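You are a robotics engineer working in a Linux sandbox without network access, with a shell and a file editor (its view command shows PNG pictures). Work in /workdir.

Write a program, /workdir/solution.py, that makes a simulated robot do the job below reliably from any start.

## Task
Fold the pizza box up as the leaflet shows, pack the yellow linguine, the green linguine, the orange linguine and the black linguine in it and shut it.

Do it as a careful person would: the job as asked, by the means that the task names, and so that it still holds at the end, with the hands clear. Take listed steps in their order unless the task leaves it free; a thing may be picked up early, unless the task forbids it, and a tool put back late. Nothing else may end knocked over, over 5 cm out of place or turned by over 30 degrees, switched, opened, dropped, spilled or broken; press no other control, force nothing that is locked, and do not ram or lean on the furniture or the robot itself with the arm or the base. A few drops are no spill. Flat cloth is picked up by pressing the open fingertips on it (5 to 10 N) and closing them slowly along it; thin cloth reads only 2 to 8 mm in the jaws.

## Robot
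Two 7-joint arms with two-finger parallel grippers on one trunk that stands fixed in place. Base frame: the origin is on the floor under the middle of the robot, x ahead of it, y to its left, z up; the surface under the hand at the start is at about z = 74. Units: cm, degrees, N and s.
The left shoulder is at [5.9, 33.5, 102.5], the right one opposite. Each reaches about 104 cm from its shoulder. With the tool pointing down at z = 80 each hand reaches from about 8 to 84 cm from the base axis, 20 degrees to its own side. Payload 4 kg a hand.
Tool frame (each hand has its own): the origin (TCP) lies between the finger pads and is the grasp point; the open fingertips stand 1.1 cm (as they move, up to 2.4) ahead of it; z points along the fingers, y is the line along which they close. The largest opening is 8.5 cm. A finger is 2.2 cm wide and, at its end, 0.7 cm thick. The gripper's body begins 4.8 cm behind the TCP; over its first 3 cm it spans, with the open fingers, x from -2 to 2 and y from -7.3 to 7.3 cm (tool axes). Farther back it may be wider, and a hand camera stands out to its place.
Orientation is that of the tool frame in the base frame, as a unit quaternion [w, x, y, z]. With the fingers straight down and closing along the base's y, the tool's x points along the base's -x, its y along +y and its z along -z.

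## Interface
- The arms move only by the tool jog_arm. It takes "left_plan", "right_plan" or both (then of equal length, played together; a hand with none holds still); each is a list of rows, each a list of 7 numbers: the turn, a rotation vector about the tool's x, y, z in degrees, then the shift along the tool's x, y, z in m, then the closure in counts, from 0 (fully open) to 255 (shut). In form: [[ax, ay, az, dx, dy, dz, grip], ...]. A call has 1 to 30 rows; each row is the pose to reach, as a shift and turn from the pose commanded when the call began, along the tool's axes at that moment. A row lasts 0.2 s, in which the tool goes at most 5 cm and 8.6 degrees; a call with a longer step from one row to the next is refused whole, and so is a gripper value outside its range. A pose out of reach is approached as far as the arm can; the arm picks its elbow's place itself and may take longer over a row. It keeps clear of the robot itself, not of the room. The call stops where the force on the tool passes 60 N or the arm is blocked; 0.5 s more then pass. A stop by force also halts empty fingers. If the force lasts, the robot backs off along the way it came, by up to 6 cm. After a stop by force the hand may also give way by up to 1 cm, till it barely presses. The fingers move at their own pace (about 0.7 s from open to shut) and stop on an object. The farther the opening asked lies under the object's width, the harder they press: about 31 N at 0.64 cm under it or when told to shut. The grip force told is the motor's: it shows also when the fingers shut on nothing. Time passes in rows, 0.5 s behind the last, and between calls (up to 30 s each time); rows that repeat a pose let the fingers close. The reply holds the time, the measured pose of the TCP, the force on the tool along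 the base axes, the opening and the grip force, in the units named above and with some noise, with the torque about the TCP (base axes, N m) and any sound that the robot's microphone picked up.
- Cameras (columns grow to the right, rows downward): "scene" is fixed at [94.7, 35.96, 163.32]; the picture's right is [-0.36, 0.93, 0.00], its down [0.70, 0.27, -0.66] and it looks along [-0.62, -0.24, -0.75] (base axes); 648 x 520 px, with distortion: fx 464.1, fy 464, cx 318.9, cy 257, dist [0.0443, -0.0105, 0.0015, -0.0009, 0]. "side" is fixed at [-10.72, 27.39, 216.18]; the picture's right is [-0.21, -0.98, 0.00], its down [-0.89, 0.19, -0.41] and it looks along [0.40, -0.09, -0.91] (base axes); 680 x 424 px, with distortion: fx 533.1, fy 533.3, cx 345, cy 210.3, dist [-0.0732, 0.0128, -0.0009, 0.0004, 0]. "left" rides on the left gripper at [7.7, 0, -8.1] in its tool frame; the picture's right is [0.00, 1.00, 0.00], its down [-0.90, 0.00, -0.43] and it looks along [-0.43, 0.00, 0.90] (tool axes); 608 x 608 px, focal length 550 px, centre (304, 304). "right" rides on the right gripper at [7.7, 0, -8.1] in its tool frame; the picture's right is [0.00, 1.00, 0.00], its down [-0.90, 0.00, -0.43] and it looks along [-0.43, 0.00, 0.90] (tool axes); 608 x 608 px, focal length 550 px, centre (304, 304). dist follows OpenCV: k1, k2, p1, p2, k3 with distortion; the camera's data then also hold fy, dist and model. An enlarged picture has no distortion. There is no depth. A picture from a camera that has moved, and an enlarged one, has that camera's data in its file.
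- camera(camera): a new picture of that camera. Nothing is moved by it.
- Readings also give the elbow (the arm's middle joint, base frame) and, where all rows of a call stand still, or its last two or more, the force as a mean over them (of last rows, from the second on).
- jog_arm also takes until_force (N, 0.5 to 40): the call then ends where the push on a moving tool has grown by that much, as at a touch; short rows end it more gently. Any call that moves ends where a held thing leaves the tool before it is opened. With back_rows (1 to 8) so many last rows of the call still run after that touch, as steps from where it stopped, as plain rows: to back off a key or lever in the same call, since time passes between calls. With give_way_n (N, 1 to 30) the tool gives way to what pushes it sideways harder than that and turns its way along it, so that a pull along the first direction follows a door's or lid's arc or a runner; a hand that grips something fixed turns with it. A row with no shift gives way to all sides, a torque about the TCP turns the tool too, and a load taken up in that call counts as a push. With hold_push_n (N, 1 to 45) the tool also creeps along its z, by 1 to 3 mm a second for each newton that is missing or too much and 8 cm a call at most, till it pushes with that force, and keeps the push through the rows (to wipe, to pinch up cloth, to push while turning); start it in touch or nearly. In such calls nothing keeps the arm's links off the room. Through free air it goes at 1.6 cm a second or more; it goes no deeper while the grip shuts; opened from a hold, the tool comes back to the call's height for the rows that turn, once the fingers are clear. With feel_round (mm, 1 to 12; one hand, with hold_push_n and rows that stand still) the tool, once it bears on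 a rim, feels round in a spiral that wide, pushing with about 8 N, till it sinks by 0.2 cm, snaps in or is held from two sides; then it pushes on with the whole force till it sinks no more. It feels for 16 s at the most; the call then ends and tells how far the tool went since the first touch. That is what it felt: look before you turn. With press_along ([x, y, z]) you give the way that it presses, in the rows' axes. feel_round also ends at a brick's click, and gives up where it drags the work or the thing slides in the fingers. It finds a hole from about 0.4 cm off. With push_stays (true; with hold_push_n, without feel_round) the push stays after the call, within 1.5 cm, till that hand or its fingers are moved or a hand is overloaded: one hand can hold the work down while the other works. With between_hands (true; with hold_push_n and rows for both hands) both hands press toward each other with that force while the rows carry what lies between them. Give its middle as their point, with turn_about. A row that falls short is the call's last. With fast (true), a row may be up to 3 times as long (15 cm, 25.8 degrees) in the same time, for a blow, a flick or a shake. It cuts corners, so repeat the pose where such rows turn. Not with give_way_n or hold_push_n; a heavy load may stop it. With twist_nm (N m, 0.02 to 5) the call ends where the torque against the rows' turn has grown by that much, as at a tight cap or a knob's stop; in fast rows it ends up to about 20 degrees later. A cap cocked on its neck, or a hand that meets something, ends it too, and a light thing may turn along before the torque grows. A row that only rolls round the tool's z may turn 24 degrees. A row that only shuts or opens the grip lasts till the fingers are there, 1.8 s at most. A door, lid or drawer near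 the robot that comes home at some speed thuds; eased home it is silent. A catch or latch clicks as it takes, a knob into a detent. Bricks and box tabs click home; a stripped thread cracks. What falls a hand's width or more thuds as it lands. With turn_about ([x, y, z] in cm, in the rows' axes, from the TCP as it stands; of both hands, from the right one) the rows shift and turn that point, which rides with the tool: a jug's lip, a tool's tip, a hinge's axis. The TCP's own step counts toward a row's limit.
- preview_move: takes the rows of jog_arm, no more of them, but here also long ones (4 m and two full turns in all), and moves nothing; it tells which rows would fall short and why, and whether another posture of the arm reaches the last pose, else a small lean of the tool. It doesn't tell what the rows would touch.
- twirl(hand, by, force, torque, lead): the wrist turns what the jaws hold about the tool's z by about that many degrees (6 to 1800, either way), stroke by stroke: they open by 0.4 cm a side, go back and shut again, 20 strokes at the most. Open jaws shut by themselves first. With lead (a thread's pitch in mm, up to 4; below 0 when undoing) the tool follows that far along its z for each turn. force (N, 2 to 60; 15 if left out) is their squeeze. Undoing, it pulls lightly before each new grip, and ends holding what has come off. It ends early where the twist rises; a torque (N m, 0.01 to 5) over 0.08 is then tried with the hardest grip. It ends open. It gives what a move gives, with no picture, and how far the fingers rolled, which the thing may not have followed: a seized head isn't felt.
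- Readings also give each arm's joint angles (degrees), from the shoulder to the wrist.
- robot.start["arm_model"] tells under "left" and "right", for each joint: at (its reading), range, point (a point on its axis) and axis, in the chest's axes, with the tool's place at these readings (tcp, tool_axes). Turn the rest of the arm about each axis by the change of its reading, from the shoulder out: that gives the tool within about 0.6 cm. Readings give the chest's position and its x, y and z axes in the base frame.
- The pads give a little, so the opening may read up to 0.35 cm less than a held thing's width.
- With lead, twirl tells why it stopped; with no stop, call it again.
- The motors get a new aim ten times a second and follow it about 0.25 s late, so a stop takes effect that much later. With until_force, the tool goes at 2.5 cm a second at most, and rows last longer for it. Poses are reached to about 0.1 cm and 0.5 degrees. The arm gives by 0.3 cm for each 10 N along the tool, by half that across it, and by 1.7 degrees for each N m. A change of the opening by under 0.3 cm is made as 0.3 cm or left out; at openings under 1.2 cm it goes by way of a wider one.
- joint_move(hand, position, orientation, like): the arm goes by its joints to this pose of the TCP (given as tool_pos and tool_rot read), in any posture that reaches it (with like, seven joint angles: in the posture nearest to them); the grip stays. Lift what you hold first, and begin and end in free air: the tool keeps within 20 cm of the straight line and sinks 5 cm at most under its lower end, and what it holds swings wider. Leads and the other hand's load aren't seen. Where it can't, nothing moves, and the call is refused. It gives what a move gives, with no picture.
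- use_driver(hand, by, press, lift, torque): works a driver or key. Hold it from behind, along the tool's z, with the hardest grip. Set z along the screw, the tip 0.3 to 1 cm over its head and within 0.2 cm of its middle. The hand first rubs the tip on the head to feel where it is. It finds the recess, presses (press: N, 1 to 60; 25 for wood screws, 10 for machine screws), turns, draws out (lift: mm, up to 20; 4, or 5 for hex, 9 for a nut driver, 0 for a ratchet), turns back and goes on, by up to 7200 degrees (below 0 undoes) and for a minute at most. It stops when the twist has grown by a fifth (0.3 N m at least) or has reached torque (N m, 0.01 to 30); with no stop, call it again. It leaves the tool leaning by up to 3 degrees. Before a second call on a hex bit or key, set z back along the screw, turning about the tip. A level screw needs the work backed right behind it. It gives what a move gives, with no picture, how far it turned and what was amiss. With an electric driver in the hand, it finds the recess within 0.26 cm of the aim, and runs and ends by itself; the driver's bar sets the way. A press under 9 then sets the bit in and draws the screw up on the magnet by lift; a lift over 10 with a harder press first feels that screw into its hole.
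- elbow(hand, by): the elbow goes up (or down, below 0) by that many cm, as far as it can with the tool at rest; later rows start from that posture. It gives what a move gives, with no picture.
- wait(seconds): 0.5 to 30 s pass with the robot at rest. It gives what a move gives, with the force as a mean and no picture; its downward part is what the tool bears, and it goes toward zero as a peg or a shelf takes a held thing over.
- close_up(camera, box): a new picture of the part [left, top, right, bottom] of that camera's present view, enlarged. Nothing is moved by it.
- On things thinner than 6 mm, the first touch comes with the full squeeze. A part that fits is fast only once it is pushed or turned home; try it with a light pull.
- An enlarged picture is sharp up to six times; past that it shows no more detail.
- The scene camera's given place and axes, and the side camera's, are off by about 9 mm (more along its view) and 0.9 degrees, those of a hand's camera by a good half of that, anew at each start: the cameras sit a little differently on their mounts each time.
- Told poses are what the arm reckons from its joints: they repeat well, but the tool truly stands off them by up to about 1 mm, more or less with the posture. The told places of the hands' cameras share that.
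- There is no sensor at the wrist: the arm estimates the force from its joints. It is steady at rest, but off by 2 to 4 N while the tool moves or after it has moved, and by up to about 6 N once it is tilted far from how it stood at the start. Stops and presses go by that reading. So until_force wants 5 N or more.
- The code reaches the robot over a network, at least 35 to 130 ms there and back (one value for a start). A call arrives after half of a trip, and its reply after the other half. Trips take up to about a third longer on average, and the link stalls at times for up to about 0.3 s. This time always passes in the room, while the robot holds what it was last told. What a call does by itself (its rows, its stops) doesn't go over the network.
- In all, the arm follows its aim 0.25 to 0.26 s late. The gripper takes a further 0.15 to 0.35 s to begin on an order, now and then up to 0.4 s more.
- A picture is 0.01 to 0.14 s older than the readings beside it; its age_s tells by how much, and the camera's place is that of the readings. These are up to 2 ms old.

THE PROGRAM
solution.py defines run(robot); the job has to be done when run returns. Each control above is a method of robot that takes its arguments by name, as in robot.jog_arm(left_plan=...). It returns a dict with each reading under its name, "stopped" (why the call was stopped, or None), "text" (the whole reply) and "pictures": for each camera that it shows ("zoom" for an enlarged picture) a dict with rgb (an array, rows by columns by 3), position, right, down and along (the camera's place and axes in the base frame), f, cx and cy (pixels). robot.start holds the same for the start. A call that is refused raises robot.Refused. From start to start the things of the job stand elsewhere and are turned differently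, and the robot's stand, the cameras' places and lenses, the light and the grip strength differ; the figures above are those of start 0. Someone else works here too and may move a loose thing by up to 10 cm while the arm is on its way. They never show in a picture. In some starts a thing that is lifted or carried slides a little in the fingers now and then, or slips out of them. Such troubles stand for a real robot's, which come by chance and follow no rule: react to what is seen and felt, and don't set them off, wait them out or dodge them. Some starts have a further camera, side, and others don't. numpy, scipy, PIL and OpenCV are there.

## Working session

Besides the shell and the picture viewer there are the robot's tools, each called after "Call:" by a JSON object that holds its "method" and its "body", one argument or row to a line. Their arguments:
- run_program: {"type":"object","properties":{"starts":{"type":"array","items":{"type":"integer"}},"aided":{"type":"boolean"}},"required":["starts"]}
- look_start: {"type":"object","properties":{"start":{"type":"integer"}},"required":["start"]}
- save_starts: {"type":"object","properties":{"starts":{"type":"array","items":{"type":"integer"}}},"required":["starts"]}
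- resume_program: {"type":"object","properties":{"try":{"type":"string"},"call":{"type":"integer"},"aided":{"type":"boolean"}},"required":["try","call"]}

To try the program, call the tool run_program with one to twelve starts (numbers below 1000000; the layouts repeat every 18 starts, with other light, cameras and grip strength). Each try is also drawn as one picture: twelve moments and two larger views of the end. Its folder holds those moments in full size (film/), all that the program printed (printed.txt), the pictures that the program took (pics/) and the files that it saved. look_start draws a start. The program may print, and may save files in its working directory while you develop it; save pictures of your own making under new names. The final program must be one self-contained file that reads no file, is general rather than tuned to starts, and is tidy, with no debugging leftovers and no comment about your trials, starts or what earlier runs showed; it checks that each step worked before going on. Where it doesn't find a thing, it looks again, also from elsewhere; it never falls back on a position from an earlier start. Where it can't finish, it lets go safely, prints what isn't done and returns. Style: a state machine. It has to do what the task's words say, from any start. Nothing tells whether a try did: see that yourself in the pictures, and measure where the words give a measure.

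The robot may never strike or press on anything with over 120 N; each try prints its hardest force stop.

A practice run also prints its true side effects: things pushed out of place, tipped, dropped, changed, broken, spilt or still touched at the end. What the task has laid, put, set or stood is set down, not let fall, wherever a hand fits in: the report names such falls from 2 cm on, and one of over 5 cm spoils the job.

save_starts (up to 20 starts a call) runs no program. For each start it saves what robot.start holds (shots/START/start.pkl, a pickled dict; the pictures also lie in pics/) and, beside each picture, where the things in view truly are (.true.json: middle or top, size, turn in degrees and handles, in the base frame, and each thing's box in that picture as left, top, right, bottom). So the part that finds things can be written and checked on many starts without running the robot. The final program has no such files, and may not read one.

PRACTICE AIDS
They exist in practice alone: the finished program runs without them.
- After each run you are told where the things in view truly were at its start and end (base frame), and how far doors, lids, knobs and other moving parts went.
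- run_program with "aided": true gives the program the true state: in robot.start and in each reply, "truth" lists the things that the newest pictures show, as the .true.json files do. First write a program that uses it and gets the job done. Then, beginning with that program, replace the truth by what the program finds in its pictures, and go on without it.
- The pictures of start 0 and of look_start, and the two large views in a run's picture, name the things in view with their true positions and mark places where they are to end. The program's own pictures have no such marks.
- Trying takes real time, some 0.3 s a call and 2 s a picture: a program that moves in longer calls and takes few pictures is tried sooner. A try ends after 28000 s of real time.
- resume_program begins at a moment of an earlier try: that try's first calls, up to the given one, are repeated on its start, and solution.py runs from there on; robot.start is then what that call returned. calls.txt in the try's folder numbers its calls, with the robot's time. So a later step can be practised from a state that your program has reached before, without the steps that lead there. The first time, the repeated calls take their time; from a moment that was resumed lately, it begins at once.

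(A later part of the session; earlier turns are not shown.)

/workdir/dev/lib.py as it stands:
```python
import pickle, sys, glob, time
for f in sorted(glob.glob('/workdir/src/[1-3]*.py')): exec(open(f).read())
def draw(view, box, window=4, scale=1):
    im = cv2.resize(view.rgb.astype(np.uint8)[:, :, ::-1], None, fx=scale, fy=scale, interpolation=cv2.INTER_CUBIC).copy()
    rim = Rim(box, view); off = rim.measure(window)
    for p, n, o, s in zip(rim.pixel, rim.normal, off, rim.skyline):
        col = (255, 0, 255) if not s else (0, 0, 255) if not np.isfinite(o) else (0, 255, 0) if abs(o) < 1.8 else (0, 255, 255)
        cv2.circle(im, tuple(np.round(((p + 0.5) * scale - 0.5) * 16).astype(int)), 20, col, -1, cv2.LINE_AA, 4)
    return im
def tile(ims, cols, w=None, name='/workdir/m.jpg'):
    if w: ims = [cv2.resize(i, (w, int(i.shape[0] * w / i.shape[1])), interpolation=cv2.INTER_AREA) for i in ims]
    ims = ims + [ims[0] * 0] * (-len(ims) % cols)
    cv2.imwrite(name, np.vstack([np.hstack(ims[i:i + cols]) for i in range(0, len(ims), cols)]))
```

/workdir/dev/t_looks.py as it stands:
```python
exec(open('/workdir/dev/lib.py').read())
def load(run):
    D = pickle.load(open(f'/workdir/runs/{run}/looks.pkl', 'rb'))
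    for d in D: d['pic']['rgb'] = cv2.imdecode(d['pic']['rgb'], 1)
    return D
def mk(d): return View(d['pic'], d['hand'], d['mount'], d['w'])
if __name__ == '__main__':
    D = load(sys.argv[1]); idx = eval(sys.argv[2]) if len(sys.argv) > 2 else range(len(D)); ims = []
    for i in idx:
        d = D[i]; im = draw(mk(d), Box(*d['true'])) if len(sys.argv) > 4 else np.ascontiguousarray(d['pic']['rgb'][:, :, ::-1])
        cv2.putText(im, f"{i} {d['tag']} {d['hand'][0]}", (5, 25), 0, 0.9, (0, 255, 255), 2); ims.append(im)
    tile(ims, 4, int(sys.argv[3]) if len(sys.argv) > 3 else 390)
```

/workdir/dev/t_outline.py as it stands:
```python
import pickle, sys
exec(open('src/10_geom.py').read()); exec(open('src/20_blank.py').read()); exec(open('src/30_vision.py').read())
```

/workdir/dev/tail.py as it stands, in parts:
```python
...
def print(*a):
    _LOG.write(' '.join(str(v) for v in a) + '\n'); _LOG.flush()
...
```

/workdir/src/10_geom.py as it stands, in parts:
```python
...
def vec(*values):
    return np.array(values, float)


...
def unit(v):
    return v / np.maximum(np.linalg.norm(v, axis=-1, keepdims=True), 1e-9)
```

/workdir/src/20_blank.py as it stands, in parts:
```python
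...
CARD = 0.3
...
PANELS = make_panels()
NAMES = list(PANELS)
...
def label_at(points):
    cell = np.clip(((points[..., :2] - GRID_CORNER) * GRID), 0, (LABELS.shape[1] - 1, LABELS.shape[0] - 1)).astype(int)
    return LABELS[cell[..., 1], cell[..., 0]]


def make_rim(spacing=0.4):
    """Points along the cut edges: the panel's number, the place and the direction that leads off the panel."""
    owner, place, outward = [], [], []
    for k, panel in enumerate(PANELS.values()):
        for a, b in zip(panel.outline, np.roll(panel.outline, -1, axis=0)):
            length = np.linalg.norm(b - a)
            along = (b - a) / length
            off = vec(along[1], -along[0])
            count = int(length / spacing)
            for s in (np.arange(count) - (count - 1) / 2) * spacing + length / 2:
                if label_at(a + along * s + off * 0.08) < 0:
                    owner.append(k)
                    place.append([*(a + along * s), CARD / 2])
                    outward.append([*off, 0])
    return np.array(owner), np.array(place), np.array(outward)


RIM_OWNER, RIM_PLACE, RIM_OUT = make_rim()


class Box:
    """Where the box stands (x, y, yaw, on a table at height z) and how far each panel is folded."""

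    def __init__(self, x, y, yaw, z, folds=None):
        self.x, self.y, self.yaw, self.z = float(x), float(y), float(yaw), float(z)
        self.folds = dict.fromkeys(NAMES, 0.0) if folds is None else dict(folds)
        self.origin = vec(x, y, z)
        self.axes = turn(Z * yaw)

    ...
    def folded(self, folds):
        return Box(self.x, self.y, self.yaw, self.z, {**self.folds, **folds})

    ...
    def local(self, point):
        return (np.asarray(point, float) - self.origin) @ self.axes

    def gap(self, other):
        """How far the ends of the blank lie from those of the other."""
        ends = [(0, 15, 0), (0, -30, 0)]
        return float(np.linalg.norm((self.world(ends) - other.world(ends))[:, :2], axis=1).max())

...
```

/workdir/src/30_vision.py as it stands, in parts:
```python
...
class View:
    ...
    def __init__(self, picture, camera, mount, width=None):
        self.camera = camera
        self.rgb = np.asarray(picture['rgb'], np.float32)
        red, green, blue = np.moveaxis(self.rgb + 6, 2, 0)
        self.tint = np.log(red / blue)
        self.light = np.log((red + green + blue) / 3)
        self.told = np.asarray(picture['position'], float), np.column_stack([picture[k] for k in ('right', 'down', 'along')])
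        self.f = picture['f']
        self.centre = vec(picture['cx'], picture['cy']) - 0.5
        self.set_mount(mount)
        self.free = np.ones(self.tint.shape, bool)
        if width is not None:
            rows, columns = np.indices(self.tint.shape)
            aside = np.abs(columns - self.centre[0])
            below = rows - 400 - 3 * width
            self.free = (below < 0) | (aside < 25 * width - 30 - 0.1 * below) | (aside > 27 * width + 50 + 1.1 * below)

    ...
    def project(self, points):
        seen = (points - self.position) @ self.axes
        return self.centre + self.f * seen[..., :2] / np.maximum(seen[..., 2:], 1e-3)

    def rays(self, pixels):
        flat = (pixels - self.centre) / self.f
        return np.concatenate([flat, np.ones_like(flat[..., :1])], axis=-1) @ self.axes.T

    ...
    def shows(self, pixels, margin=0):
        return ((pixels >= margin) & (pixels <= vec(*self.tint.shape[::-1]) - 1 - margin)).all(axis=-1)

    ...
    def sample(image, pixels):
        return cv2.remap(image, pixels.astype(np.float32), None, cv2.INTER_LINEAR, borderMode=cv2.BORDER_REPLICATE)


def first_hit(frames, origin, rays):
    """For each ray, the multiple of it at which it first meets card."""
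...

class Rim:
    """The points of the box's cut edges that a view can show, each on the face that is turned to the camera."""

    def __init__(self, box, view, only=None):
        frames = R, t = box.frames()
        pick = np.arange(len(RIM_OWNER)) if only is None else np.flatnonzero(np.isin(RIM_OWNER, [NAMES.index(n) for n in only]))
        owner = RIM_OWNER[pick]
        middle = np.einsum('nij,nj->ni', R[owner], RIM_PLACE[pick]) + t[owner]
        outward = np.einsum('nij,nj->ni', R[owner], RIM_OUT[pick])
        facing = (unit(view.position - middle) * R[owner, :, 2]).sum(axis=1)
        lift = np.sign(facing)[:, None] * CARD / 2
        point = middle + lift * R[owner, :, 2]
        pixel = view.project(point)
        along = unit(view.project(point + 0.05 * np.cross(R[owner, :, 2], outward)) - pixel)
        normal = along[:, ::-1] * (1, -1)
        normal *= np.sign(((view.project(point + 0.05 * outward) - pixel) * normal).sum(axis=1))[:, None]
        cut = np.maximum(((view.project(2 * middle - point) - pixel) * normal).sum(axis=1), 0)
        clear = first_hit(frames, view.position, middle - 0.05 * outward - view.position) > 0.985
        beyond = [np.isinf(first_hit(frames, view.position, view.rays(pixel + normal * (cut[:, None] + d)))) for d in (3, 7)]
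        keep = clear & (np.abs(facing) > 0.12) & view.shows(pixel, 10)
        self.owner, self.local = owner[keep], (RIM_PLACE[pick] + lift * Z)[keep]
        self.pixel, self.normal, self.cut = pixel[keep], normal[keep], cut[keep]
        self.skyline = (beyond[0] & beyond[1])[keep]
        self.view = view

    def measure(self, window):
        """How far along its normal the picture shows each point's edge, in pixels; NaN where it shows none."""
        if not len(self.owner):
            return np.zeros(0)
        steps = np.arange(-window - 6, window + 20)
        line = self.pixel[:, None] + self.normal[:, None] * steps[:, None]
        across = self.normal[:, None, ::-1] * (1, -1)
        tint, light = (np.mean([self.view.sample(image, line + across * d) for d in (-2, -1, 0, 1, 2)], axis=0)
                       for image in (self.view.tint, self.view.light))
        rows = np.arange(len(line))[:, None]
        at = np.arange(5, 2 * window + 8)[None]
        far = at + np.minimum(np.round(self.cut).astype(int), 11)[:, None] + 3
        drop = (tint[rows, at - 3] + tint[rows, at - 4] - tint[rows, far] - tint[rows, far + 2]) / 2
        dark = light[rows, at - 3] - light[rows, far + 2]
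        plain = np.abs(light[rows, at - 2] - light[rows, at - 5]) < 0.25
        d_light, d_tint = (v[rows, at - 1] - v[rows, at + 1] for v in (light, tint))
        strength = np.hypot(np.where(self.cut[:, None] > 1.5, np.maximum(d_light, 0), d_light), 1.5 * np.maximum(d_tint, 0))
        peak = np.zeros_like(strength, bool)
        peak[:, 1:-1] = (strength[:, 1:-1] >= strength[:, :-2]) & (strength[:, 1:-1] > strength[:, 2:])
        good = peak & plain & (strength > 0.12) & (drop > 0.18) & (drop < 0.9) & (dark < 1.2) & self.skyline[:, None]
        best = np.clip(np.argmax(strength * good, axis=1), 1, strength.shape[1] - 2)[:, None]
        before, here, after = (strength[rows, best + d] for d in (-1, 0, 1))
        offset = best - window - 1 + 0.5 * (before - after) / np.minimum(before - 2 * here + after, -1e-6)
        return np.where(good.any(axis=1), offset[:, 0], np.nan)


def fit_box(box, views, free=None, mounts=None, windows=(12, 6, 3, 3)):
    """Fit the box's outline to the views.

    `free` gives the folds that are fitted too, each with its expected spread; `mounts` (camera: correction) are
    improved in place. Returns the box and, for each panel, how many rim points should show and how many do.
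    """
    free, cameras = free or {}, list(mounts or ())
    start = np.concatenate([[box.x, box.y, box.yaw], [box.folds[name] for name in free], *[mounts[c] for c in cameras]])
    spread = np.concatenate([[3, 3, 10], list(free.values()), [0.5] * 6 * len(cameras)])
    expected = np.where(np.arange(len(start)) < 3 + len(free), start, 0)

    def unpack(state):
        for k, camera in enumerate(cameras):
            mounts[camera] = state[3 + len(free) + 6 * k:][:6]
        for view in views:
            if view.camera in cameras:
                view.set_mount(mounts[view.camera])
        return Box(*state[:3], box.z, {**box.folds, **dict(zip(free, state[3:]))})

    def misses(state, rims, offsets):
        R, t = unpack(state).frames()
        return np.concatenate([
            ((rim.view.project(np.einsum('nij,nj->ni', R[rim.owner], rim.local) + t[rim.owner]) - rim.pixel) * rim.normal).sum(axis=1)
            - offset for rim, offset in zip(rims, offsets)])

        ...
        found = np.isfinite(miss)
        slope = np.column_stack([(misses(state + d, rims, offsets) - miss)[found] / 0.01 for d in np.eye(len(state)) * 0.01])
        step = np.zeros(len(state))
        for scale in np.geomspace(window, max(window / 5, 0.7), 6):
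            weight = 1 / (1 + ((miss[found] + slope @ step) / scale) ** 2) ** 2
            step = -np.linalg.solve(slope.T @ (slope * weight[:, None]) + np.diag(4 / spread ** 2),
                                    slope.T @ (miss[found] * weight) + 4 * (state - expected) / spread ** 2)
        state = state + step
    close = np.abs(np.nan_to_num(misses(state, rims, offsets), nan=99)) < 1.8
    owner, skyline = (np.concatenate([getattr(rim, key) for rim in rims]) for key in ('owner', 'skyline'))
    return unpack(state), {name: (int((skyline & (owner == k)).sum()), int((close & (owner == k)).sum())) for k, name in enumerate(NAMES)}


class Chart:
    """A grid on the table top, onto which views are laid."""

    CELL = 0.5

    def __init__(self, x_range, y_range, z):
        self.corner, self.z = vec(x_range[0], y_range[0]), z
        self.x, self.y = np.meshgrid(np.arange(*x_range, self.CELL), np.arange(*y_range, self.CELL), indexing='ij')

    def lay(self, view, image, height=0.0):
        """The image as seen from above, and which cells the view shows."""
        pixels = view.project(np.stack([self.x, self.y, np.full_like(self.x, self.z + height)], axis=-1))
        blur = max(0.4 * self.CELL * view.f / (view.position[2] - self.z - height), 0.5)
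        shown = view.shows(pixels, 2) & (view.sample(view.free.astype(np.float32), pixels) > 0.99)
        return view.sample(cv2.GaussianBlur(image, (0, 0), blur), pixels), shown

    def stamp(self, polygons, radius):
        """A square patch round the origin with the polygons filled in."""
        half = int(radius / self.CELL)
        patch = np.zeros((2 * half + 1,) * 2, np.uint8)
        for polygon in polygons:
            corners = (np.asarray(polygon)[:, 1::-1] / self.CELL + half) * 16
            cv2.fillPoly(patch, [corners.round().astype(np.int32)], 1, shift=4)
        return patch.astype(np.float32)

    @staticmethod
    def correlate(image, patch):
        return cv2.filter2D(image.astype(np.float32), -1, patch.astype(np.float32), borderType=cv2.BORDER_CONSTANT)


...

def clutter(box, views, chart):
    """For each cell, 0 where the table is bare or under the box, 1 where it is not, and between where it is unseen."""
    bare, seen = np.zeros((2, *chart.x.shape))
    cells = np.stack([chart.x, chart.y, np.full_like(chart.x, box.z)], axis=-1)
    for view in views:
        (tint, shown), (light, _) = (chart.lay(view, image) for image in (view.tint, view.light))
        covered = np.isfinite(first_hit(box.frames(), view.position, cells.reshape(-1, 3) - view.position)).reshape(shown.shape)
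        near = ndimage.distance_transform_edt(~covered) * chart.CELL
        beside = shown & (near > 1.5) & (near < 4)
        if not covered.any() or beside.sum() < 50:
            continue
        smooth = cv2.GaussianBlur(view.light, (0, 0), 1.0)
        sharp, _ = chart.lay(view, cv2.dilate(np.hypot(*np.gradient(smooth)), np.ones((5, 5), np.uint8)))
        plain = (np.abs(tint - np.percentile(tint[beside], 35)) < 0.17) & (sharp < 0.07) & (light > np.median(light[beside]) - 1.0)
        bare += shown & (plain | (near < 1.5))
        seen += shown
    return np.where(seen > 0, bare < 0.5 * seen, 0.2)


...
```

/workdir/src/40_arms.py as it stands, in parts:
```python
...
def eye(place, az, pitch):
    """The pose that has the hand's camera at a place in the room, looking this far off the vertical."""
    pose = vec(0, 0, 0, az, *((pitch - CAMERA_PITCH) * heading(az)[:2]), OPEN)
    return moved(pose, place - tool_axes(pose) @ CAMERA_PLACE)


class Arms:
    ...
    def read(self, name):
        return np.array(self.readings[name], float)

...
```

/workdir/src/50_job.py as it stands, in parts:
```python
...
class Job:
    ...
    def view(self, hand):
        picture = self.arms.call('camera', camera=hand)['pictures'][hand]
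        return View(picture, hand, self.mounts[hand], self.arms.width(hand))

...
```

View /workdir/m.jpg

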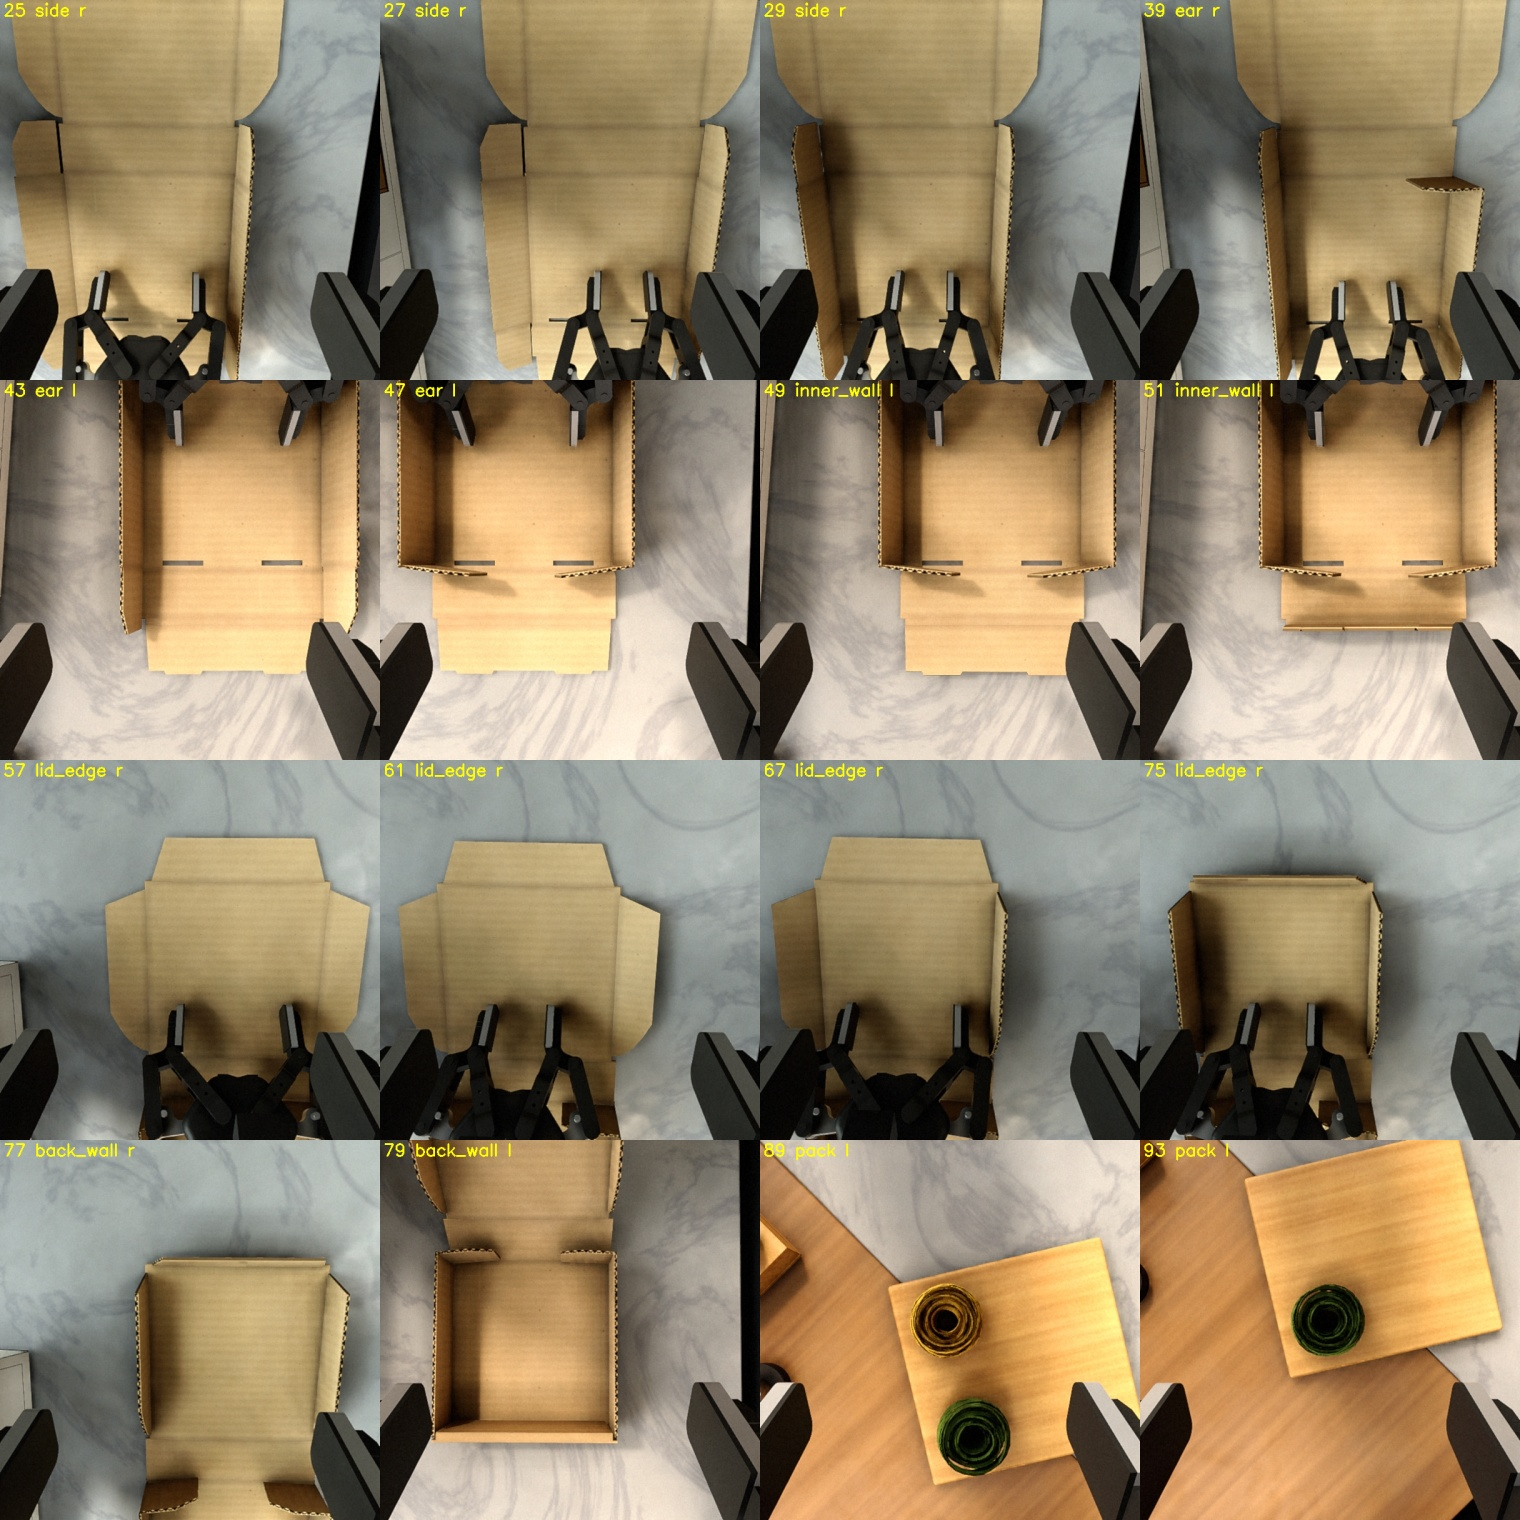

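```bash
cd /workdir && python3 - <<'E'
s=open('src/20_blank.py').read()
a=s.index("def make_rim("); b=s.index("class Box:")
s=s[:a]+'''def make_rim(spacing=0.4):
    """Points along the panels' edges: the panel's number, the place, the direction that leads off the panel, and the
    number of the panel whose crease the point lies on (-1 on a cut edge)."""
    points = []
    for k, panel in enumerate(PANELS.values()):
        for a, b in zip(panel.outline, np.roll(panel.outline, -1, axis=0)):
            length = np.linalg.norm(b - a)
            along = (b - a) / length
            off = vec(along[1], -along[0])
            count = int(length / spacing)
            for s in (np.arange(count) - (count - 1) / 2) * spacing + length / 2:
                neighbour = label_at(a + along * s + off * 0.08)
                crease = max(k, neighbour) if neighbour >= 0 else -1
                points.append((k, [*(a + along * s + off * (crease >= 0) * CARD / 2), CARD / 2], [*off, 0], crease))
    return map(np.array, zip(*points))


RIM_OWNER, RIM_PLACE, RIM_OUT, RIM_CREASE = make_rim()


'''+s[b:]
open('src/20_blank.py','w').write(s)

s=open('src/30_vision.py').read()
a=s.index("class Rim:"); b=s.index("def fit_box(")
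s=s[:a]+'''class Rim:
    """The points of the box's edges that a view can show: those against the table, and those that bare their flutes."""

    def __init__(self, box, view):
        frames = R, t = box.frames()
        pick = np.flatnonzero((RIM_CREASE < 0) | (vec(*box.folds.values())[RIM_CREASE] > 50))
        owner = RIM_OWNER[pick]
        middle = np.einsum('nij,nj->ni', R[owner], RIM_PLACE[pick]) + t[owner]
        outward = np.einsum('nij,nj->ni', R[owner], RIM_OUT[pick])
        facing = (unit(view.position - middle) * R[owner, :, 2]).sum(axis=1)
        lift = np.sign(facing)[:, None] * CARD / 2
        point = middle + lift * R[owner, :, 2]
        pixel = view.project(point)
        along = unit(view.project(point + 0.05 * np.cross(R[owner, :, 2], outward)) - pixel)
        normal = along[:, ::-1] * (1, -1)
        normal *= np.sign(((view.project(point + 0.05 * outward) - pixel) * normal).sum(axis=1))[:, None]
        cut = np.maximum(((view.project(2 * middle - point) - pixel) * normal).sum(axis=1), 0)
        clear = first_hit(frames, view.position, middle - 0.05 * outward - view.position) > 0.985
        beyond = [np.isinf(first_hit(frames, view.position, view.rays(pixel + normal * (cut[:, None] + d)))) for d in (3, 7)]
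        skyline = beyond[0] & beyond[1] & (np.abs(facing) > 0.12)
        fluted = (RIM_CREASE[pick] < 0) & (np.abs(RIM_OUT[pick, 0]) > 0.85) & (cut > 3.5)
        keep = clear & (skyline | fluted) & view.shows(pixel, 10)
        keep &= view.sample(view.free, pixel[:, None])[:, 0] > 0.5
        self.owner, self.local = owner[keep], (RIM_PLACE[pick] + lift * Z)[keep]
        self.pixel, self.normal, self.cut = pixel[keep], normal[keep], cut[keep]
        self.skyline, self.fluted, self.view = skyline[keep], fluted[keep], view

    def strips(self, image, steps, sideways):
        """The image round each point, by sideways shift, point and step along the normal."""
        line = self.pixel[:, None] + self.normal[:, None] * steps[..., None]
        across = self.normal[:, None, ::-1] * (1, -1)
        return np.array([self.view.sample(image, line + across * d) for d in sideways])

    def measure(self, window):
        """How far along its normal the picture shows each point's edge, in pixels; NaN where it shows none."""
        if not len(self.owner):
            return np.zeros(0)
        flutes = self.find_flutes(window)
        return np.where(np.isfinite(flutes), flutes, self.find_steps(window))

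    def find_steps(self, window):
        steps = np.arange(-window - 6, window + 20)
        tint, light = (self.strips(image, steps, range(-2, 3)).mean(axis=0) for image in (self.view.tint, self.view.light))
        rows = np.arange(len(tint))[:, None]
        at = np.arange(5, 2 * window + 8)[None]
        far = at + np.minimum(np.round(self.cut).astype(int), 11)[:, None] + 3
        drop = (tint[rows, at - 3] + tint[rows, at - 4] - tint[rows, far] - tint[rows, far + 2]) / 2
        dark = light[rows, at - 3] - light[rows, far + 2]
        plain = np.abs(light[rows, at - 2] - light[rows, at - 5]) < 0.25
        d_light, d_tint = (v[rows, at - 1] - v[rows, at + 1] for v in (light, tint))
        strength = np.hypot(np.where(self.cut[:, None] > 1.5, np.maximum(d_light, 0), d_light), 1.5 * np.maximum(d_tint, 0))
        return best_peak(strength, plain & (strength > 0.12) & (drop > 0.18) & (drop < 0.9) & (dark < 1.2) & self.skyline[:, None])

    def find_flutes(self, window):
        steps = np.arange(-window - 1, window + 2) + self.cut[:, None] / 2
        light = self.strips(self.view.light, steps, range(-10, 11, 2))
        rough = ndimage.gaussian_filter1d(np.abs(np.diff(light, axis=0)).mean(axis=0), 1.5, axis=1)
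        warm = self.strips(self.view.tint, steps, range(-10, 11, 4)).mean(axis=0) > 0.1
        return best_peak(rough, (rough > 0.1) & warm & self.fluted[:, None])


def best_peak(strength, allowed):
    """For each row, how far from its middle the highest allowed peak lies; NaN where there is none."""
    before, here, after = strength[:, :-2], strength[:, 1:-1], strength[:, 2:]
    good = (here >= before) & (here > after) & allowed[:, 1:-1]
    place = np.arange(here.shape[1]) - here.shape[1] // 2 + 0.5 * (before - after) / np.minimum(before - 2 * here + after, -1e-6)
    return np.where(good.any(axis=1), place[np.arange(len(here)), np.argmax(here * good, axis=1)], np.nan)


'''+s[b:]
s=s.replace("self.free = np.ones(self.tint.shape, bool)","self.free = np.ones(self.tint.shape, np.float32)")
s=s.replace("self.free = (below < 0) | (aside < 25 * width - 30 - 0.1 * below) | (aside > 27 * width + 50 + 1.1 * below)","self.free *= (below < 0) | (aside < 25 * width - 30 - 0.1 * below) | (aside > 27 * width + 50 + 1.1 * below)")
s=s.replace("view.sample(view.free.astype(np.float32), pixels)","view.sample(view.free, pixels)")
a=s.index("    close = np.abs(np.nan_to_num"); b=s.index("class Chart:")
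s=s[:a]+'''    close = np.abs(np.nan_to_num(misses(state, rims, offsets), nan=99)) < 1.8
    firmness = slope[close[found], :3].T @ slope[close[found], :3]
    doubt = np.sqrt(np.diag(np.linalg.inv(firmness + 1e-3 * np.eye(3)))) @ (1, 1, 0.3)
    return Fit(unpack(state), int(close.sum()), len(close), doubt)


'''+s[b:]
s=s.replace('''def fit_box(box, views, free=None''','''class Fit(NamedTuple):
    box: Box
    found: int         # the edge points that the pictures confirm
    expected: int      # those that they ought to
    doubt: float       # how loosely they pin the box down

    @property
    def score(self):
        return self.found - 0.5 * (self.expected - self.found)

    @property
    def sound(self):
        return self.found > max(60, 0.6 * self.expected) and self.doubt < 0.05


def fit_box(box, views, free=None''')
s=s.replace("improved in place. Returns the box and, for each panel, how many rim points should show and how many do.","improved in place.")
a=s.index("def clutter(")
s=s[:a]+'''def best_fit(box, views, guesses):
    """Fit the box with each of the guesses at its folds, and keep the one that the views bear out best."""
    def fit(start, guess):
        free = {name: 10 if name in guess else 4 for name in NAMES if name in guess or start.folds[name] > 5}
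        return fit_box(start, views, free, windows=(16, 10, 6, 3, 3))
    return max((fit(box.folded(guess), guess) for guess in guesses), key=lambda found: found.score)


'''+s[a:]
open('src/30_vision.py','w').write(s)
E
cat > dev/t_fit.py <<'E'
exec(open('/workdir/dev/t_looks.py').read().split("if __name__")[0])
def any_angle(name): return [{name: a} for a in (0, 22, 42, 62, 82, 100)]
short = lambda n: ''.join(w[0] for w in n.split()).upper() + 'g' * ('wing' in n)
def cases(run):
    D = load(run); out = []
    for i, d in enumerate(D):
        if 'n' not in d: continue
        T = Box(*d['true']); P = Box(*d['prior']); g = d.get('guesses')
        if d['tag'] == 'shut': T = T.folded({'back wall': 90, 'lid': 92}); P = P.folded({'back wall': 40})
        if g is None:
            ch = [n for n in NAMES if abs(T.folds[n] - P.folds[n]) > 10]; g = any_angle(ch[0]) if len(ch) == 1 else [{n: T.folds[n] for n in ch}, {}]
        out.append((i, d['tag'], T, P, g, D[i - d['n'] + 1:i + 1]))
    return out
def one(a):
    i, tag, T, P, g, ds = a; t0 = time.time(); V = [mk(d) for d in ds]
    F = read(P, V, g) if 'read' in globals() else best_fit(P, V, g); B = F.box; e = T.local(B.origin)
    bad = [f'{short(n)} {B.folds[n]:.0f}/{T.folds[n]:.0f}' for n in NAMES if abs(B.folds[n] - T.folds[n]) > (1.5 if 'wing' in n and T.folds[n] > 60 else 4)]
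    flag = bad or not F.sound or max(abs(e[0]), abs(e[1]), abs(B.yaw - T.yaw) / 3) > 0.2
    return flag, f"{i} {tag[:6]} {F.found}/{F.expected} d{F.doubt:.3f} e {e[0]:.2f} {e[1]:.2f} {B.yaw - T.yaw:.1f} mv {P.gap(T):.1f} {' '.join(bad)}", F.found / F.expected, F.doubt, time.time() - t0
if __name__ == '__main__':
    from multiprocessing import Pool
    for run in sys.argv[1:]:
        with Pool(2) as p: R = p.map(one, cases(run))
        print('##', run, len(R), 'frac min/med', np.round(np.percentile([r[2] for r in R], (0, 50)), 2), 'doubt', np.round(np.percentile([r[3] for r in R], (50, 100)), 3), 't', round(max(r[4] for r in R), 1))
        for r in R:
            if r[0]: print('  ', r[1])
E
export OMP_NUM_THREADS=1 OPENBLAS_NUM_THREADS=1; python3 dev/t_fit.py 051_start36 051_start41
```

```text
## 051_start36 43 frac min/med [0.07 0.81] doubt [0.02  0.077] t 1.0
   13 side 351/366 d0.017 e 0.22 -0.07 -0.6 mv 0.5 
   15 side 338/365 d0.017 e 0.23 -0.09 -0.6 mv 1.2 
   17 side 340/359 d0.017 e 0.24 -0.10 -0.3 mv 0.4 
   19 side 323/345 d0.018 e 0.28 -0.06 -0.4 mv 0.2 
   21 place 335/340 d0.017 e 0.24 -0.04 -0.4 mv 0.6 
   23 side 323/343 d0.018 e 0.29 -0.02 -0.6 mv 0.1 
   25 side 316/334 d0.018 e 0.29 0.00 -0.4 mv 0.6 
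   27 side 331/343 d0.017 e 0.30 -0.02 -0.6 mv 0.2 
   29 side 289/324 d0.020 e 0.27 -0.06 -0.5 mv 0.1 
   31 ear 302/330 d0.020 e 0.24 -0.01 -0.5 mv 0.0 
   33 ear 22/334 d0.077 e -1.15 -0.91 -7.6 mv 5.5 NBE 47/12
   35 place 296/313 d0.020 e 0.23 0.00 -0.4 mv 0.5 
   37 ear 291/316 d0.020 e 0.26 -0.01 -0.5 mv 0.0 
   39 ear 305/368 d0.018 e 0.26 -0.00 -0.6 mv 1.2 
   41 ear 323/413 d0.017 e 0.24 -0.05 -0.7 mv 0.0 
   51 inner_ 293/329 d0.019 e -0.06 -0.15 0.4 mv 0.1 IW 100/91
   53 front_ 306/351 d0.019 e 0.13 0.16 0.4 mv 2.5 WT 88/93 IW 91/86
   55 place 404/563 d0.016 e 0.26 -0.02 -0.5 mv 0.2 FW 99/89
   57 lid_ed 283/358 d0.030 e 0.39 -0.10 -0.4 mv 0.2 
   59 lid_ed 259/343 d0.033 e 0.42 -0.13 -0.6 mv 1.2 
   61 lid_ed 290/355 d0.027 e 0.49 -0.14 -0.6 mv 0.5 FBE 77/82
   63 lid_ed 290/350 d0.029 e 0.43 -0.09 -0.6 mv 0.2 
   65 lid_ed 263/360 d0.036 e 0.39 -0.11 -0.5 mv 0.2 
   67 lid_ed 268/350 d0.033 e 0.43 -0.12 -0.7 mv 0.4 
   69 lid_ed 282/347 d0.030 e 0.39 -0.11 -0.5 mv 0.1 
   71 lid_ed 261/341 d0.030 e 0.43 -0.08 -0.5 mv 0.1 
   73 lid_ed 259/353 d0.030 e 0.42 -0.19 -0.5 mv 0.1 
   75 lid_ed 234/335 d0.033 e 0.42 -0.09 -0.6 mv 0.1 
   77 back_w 258/332 d0.030 e 0.40 -0.13 -0.5 mv 0.1 
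   79 back_w 335/403 d0.017 e -0.15 -0.12 0.2 mv 0.3 FW 101/89 FWg 82/84
   83 pack 351/480 d0.017 e -0.18 -0.07 0.1 mv 0.0 FWg 82/84
   87 pack 336/482 d0.017 e -0.17 -0.07 0.5 mv 0.2 FWg 82/84
   91 pack 340/481 d0.017 e -0.18 -0.02 0.1 mv 0.2 FWg 82/84
   95 pack 348/484 d0.017 e -0.17 -0.09 0.5 mv 0.2 FWg 83/84
   97 shut 334/564 d0.020 e -0.18 -0.55 0.4 mv 0.1 NBE 86/90 FW 84/89 BW 97/90
   99 shut 315/548 d0.021 e -0.12 0.46 0.3 mv 0.1 FW 97/89 BW 81/90 L 99/92
   101 shut 318/545 d0.021 e -0.13 0.39 0.3 mv 0.0 FW 96/89 BW 82/90
   103 shut 303/529 d0.021 e -0.13 0.01 0.5 mv 0.1 
   105 shut 312/529 d0.021 e -0.20 0.46 0.6 mv 0.1 FW 97/89 BW 80/90
## 051_start41 23 frac min/med [0.67 0.88] doubt [0.018 0.023] t 1.1
   25 side 335/367 d0.018 e -0.02 0.02 0.2 mv 0.6 FS 20/25
   49 front_ 241/360 d0.023 e -0.83 2.57 0.1 mv 5.0 FS 90/83 NS 94/83 FFE 90/83 NFE 91/83 FW 92/55 WT 88/32 IW 91/82
   53 front_ 261/375 d0.020 e -0.08 -0.34 0.3 mv 0.0 FW 46/53
   55 front_ 231/263 d0.023 e 0.03 -2.26 0.1 mv 4.9 FFE 82/90 NFE 83/90 FW 59/89 WT 33/91
```

```bash
cd /workdir && grep -E "^cal|^== (find|calib)" runs/051_start36/log.txt | cut -c1-120; cat > dev/t_ov.py <<'E'
exec(open('/workdir/dev/t_fit.py').read().split("if __name__")[0])
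ims=[]
for a in sys.argv[1:]:
    run,i,k=a.split(':')[:3]; c=[c for c in cases(run) if c[0]==int(i)][0]; V=[mk(d) for d in c[5]]
    F=best_fit(c[3],V,c[4]); im=draw(V[int(k)],F.box if a.count(':')<3 else c[2]); cv2.putText(im,a,(5,20),0,0.6,(0,255,255),2); ims.append(im)
tile(ims,3,520)
E
sed -i 's/col = (255, 0, 255) if not s else (0, 0, 255) if/col = (0, 0, 255) if/' dev/lib.py
python3 dev/t_ov.py 051_start36:55:0 051_start36:79:1 051_start36:97:0 051_start36:75:1 051_start36:41:0 051_start36:53:0
```

```text
== find #0 [ 45. -16.   0.] J [  -2.   16.   36.   84.   -9.   84. -142.] [ 48.  22.   1.  75.  -0.  83. 133.]
== calibrate #16 [38.5 -6.8 13. ] J [ 17.  26. -17.  64. -10.  80.  59.] [ 22.   9.  26.  88.  17.  83. -88.]
cal [ 0.15  0.44  0.69 -0.29  0.24 -0.51] [553 465] [38.07 -6.49 13.56]
cal [ 0.24 -0.25  0.46  0.34 -0.56  0.09] [678 623] [38.41 -6.6  12.64]Traceback (most recent call last):
  File "/workdir/dev/t_ov.py", line 1, in <module>
    exec(open('/workdir/dev/t_fit.py').read().split("if __name__")[0])
    ~~~~^^^^^^^^^^^^^^^^^^^^^^^^^^^^^^^^^^^^^^^^^^^^^^^^^^^^^^^^^^^^^^
  File "<string>", line 1
    exec(open('/workdir/dev/t_looks.py').read().split("
                                                      ^
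SyntaxError: unterminated string literal (detected at line 1)
```

View /workdir/m.jpg

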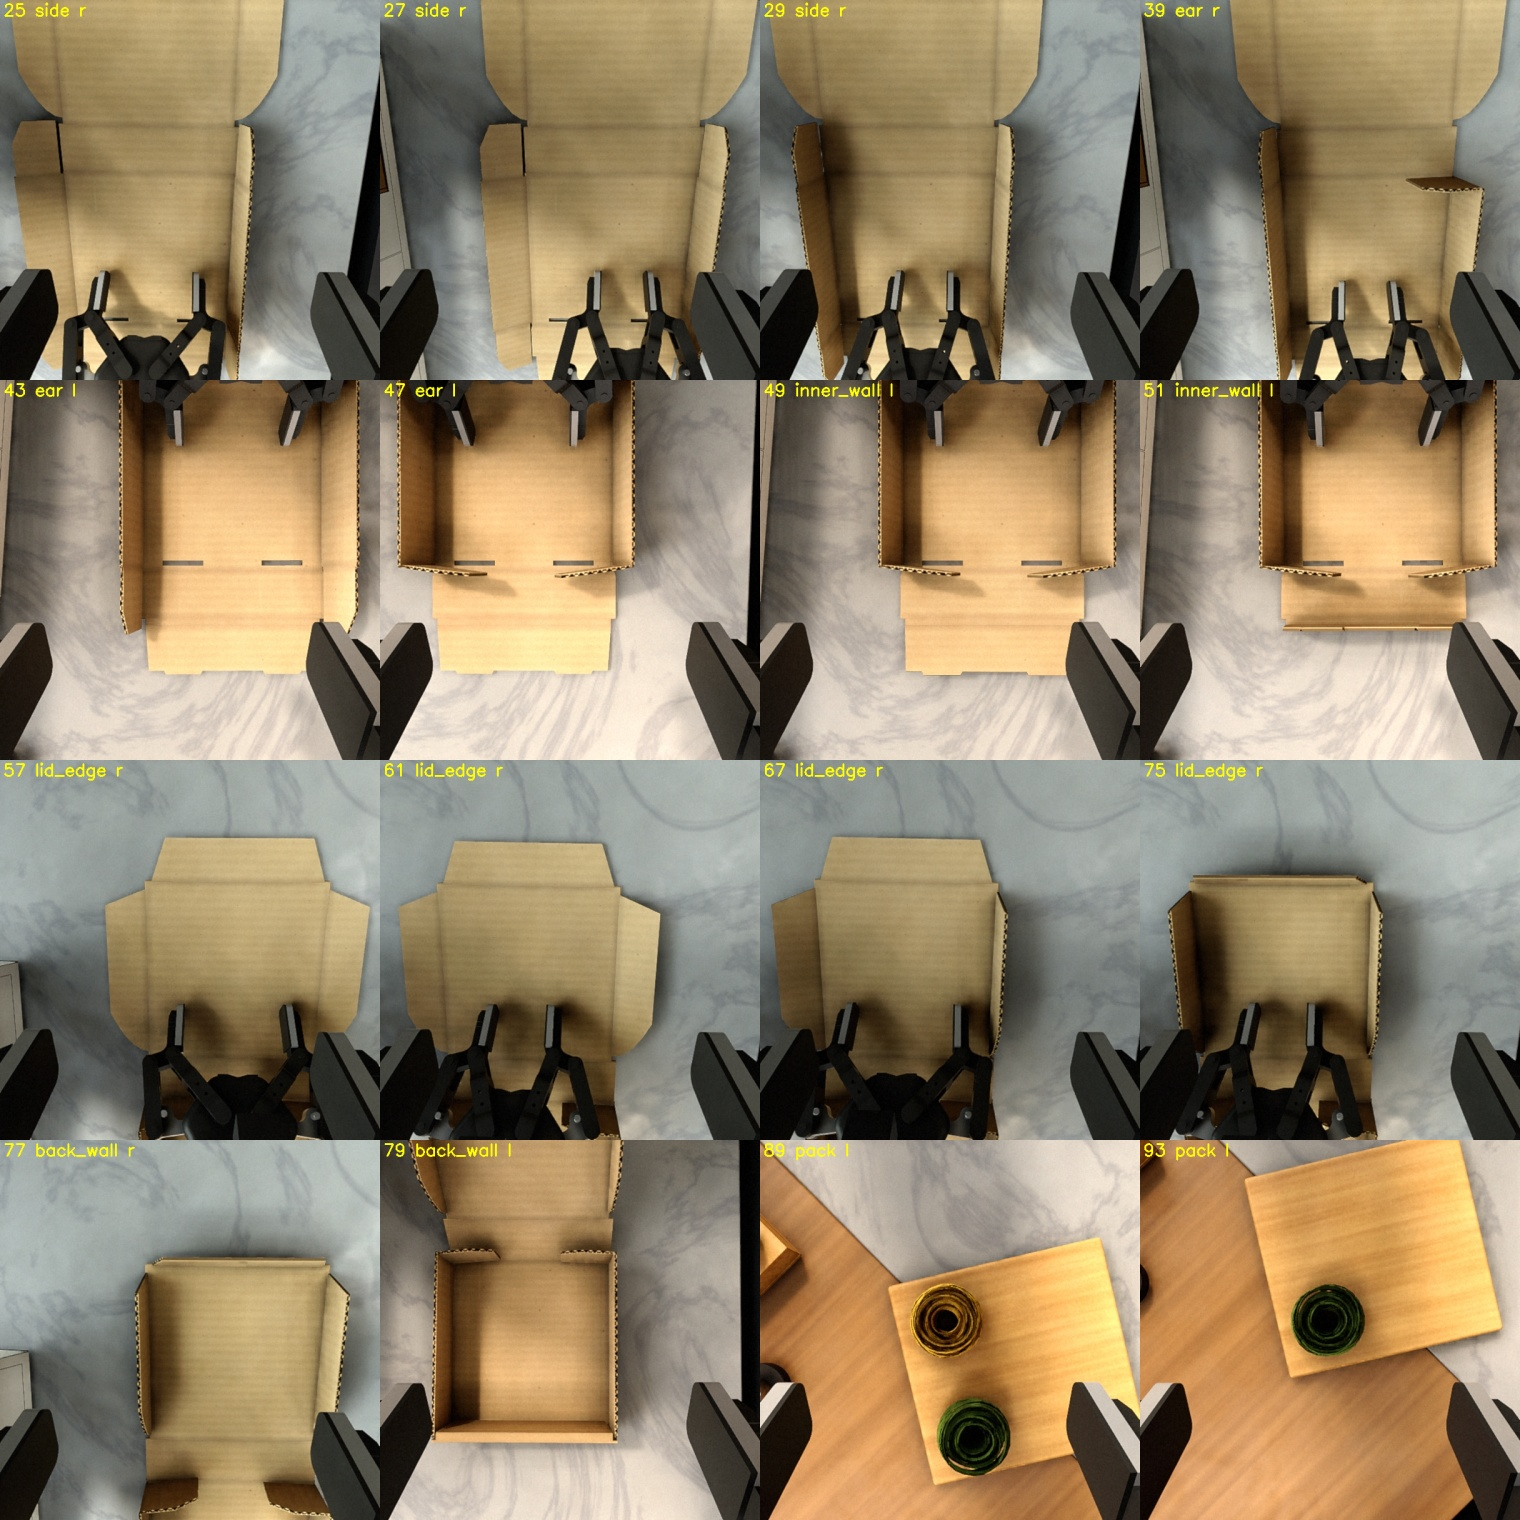

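```bash
cd /workdir && sed -i "1s|.*|import sys; sys.path.insert(0, '/workdir/dev'); from t_looks import *|" dev/t_fit.py && sed -i "1s|.*|import sys; sys.path.insert(0, '/workdir/dev'); from t_fit import *|" dev/t_ov.py && python3 dev/t_ov.py 051_start36:55:0 051_start36:79:1 051_start36:97:0 051_start36:75:1 051_start36:41:0 051_start36:53:0 && echo ok
```

```text
ok
```

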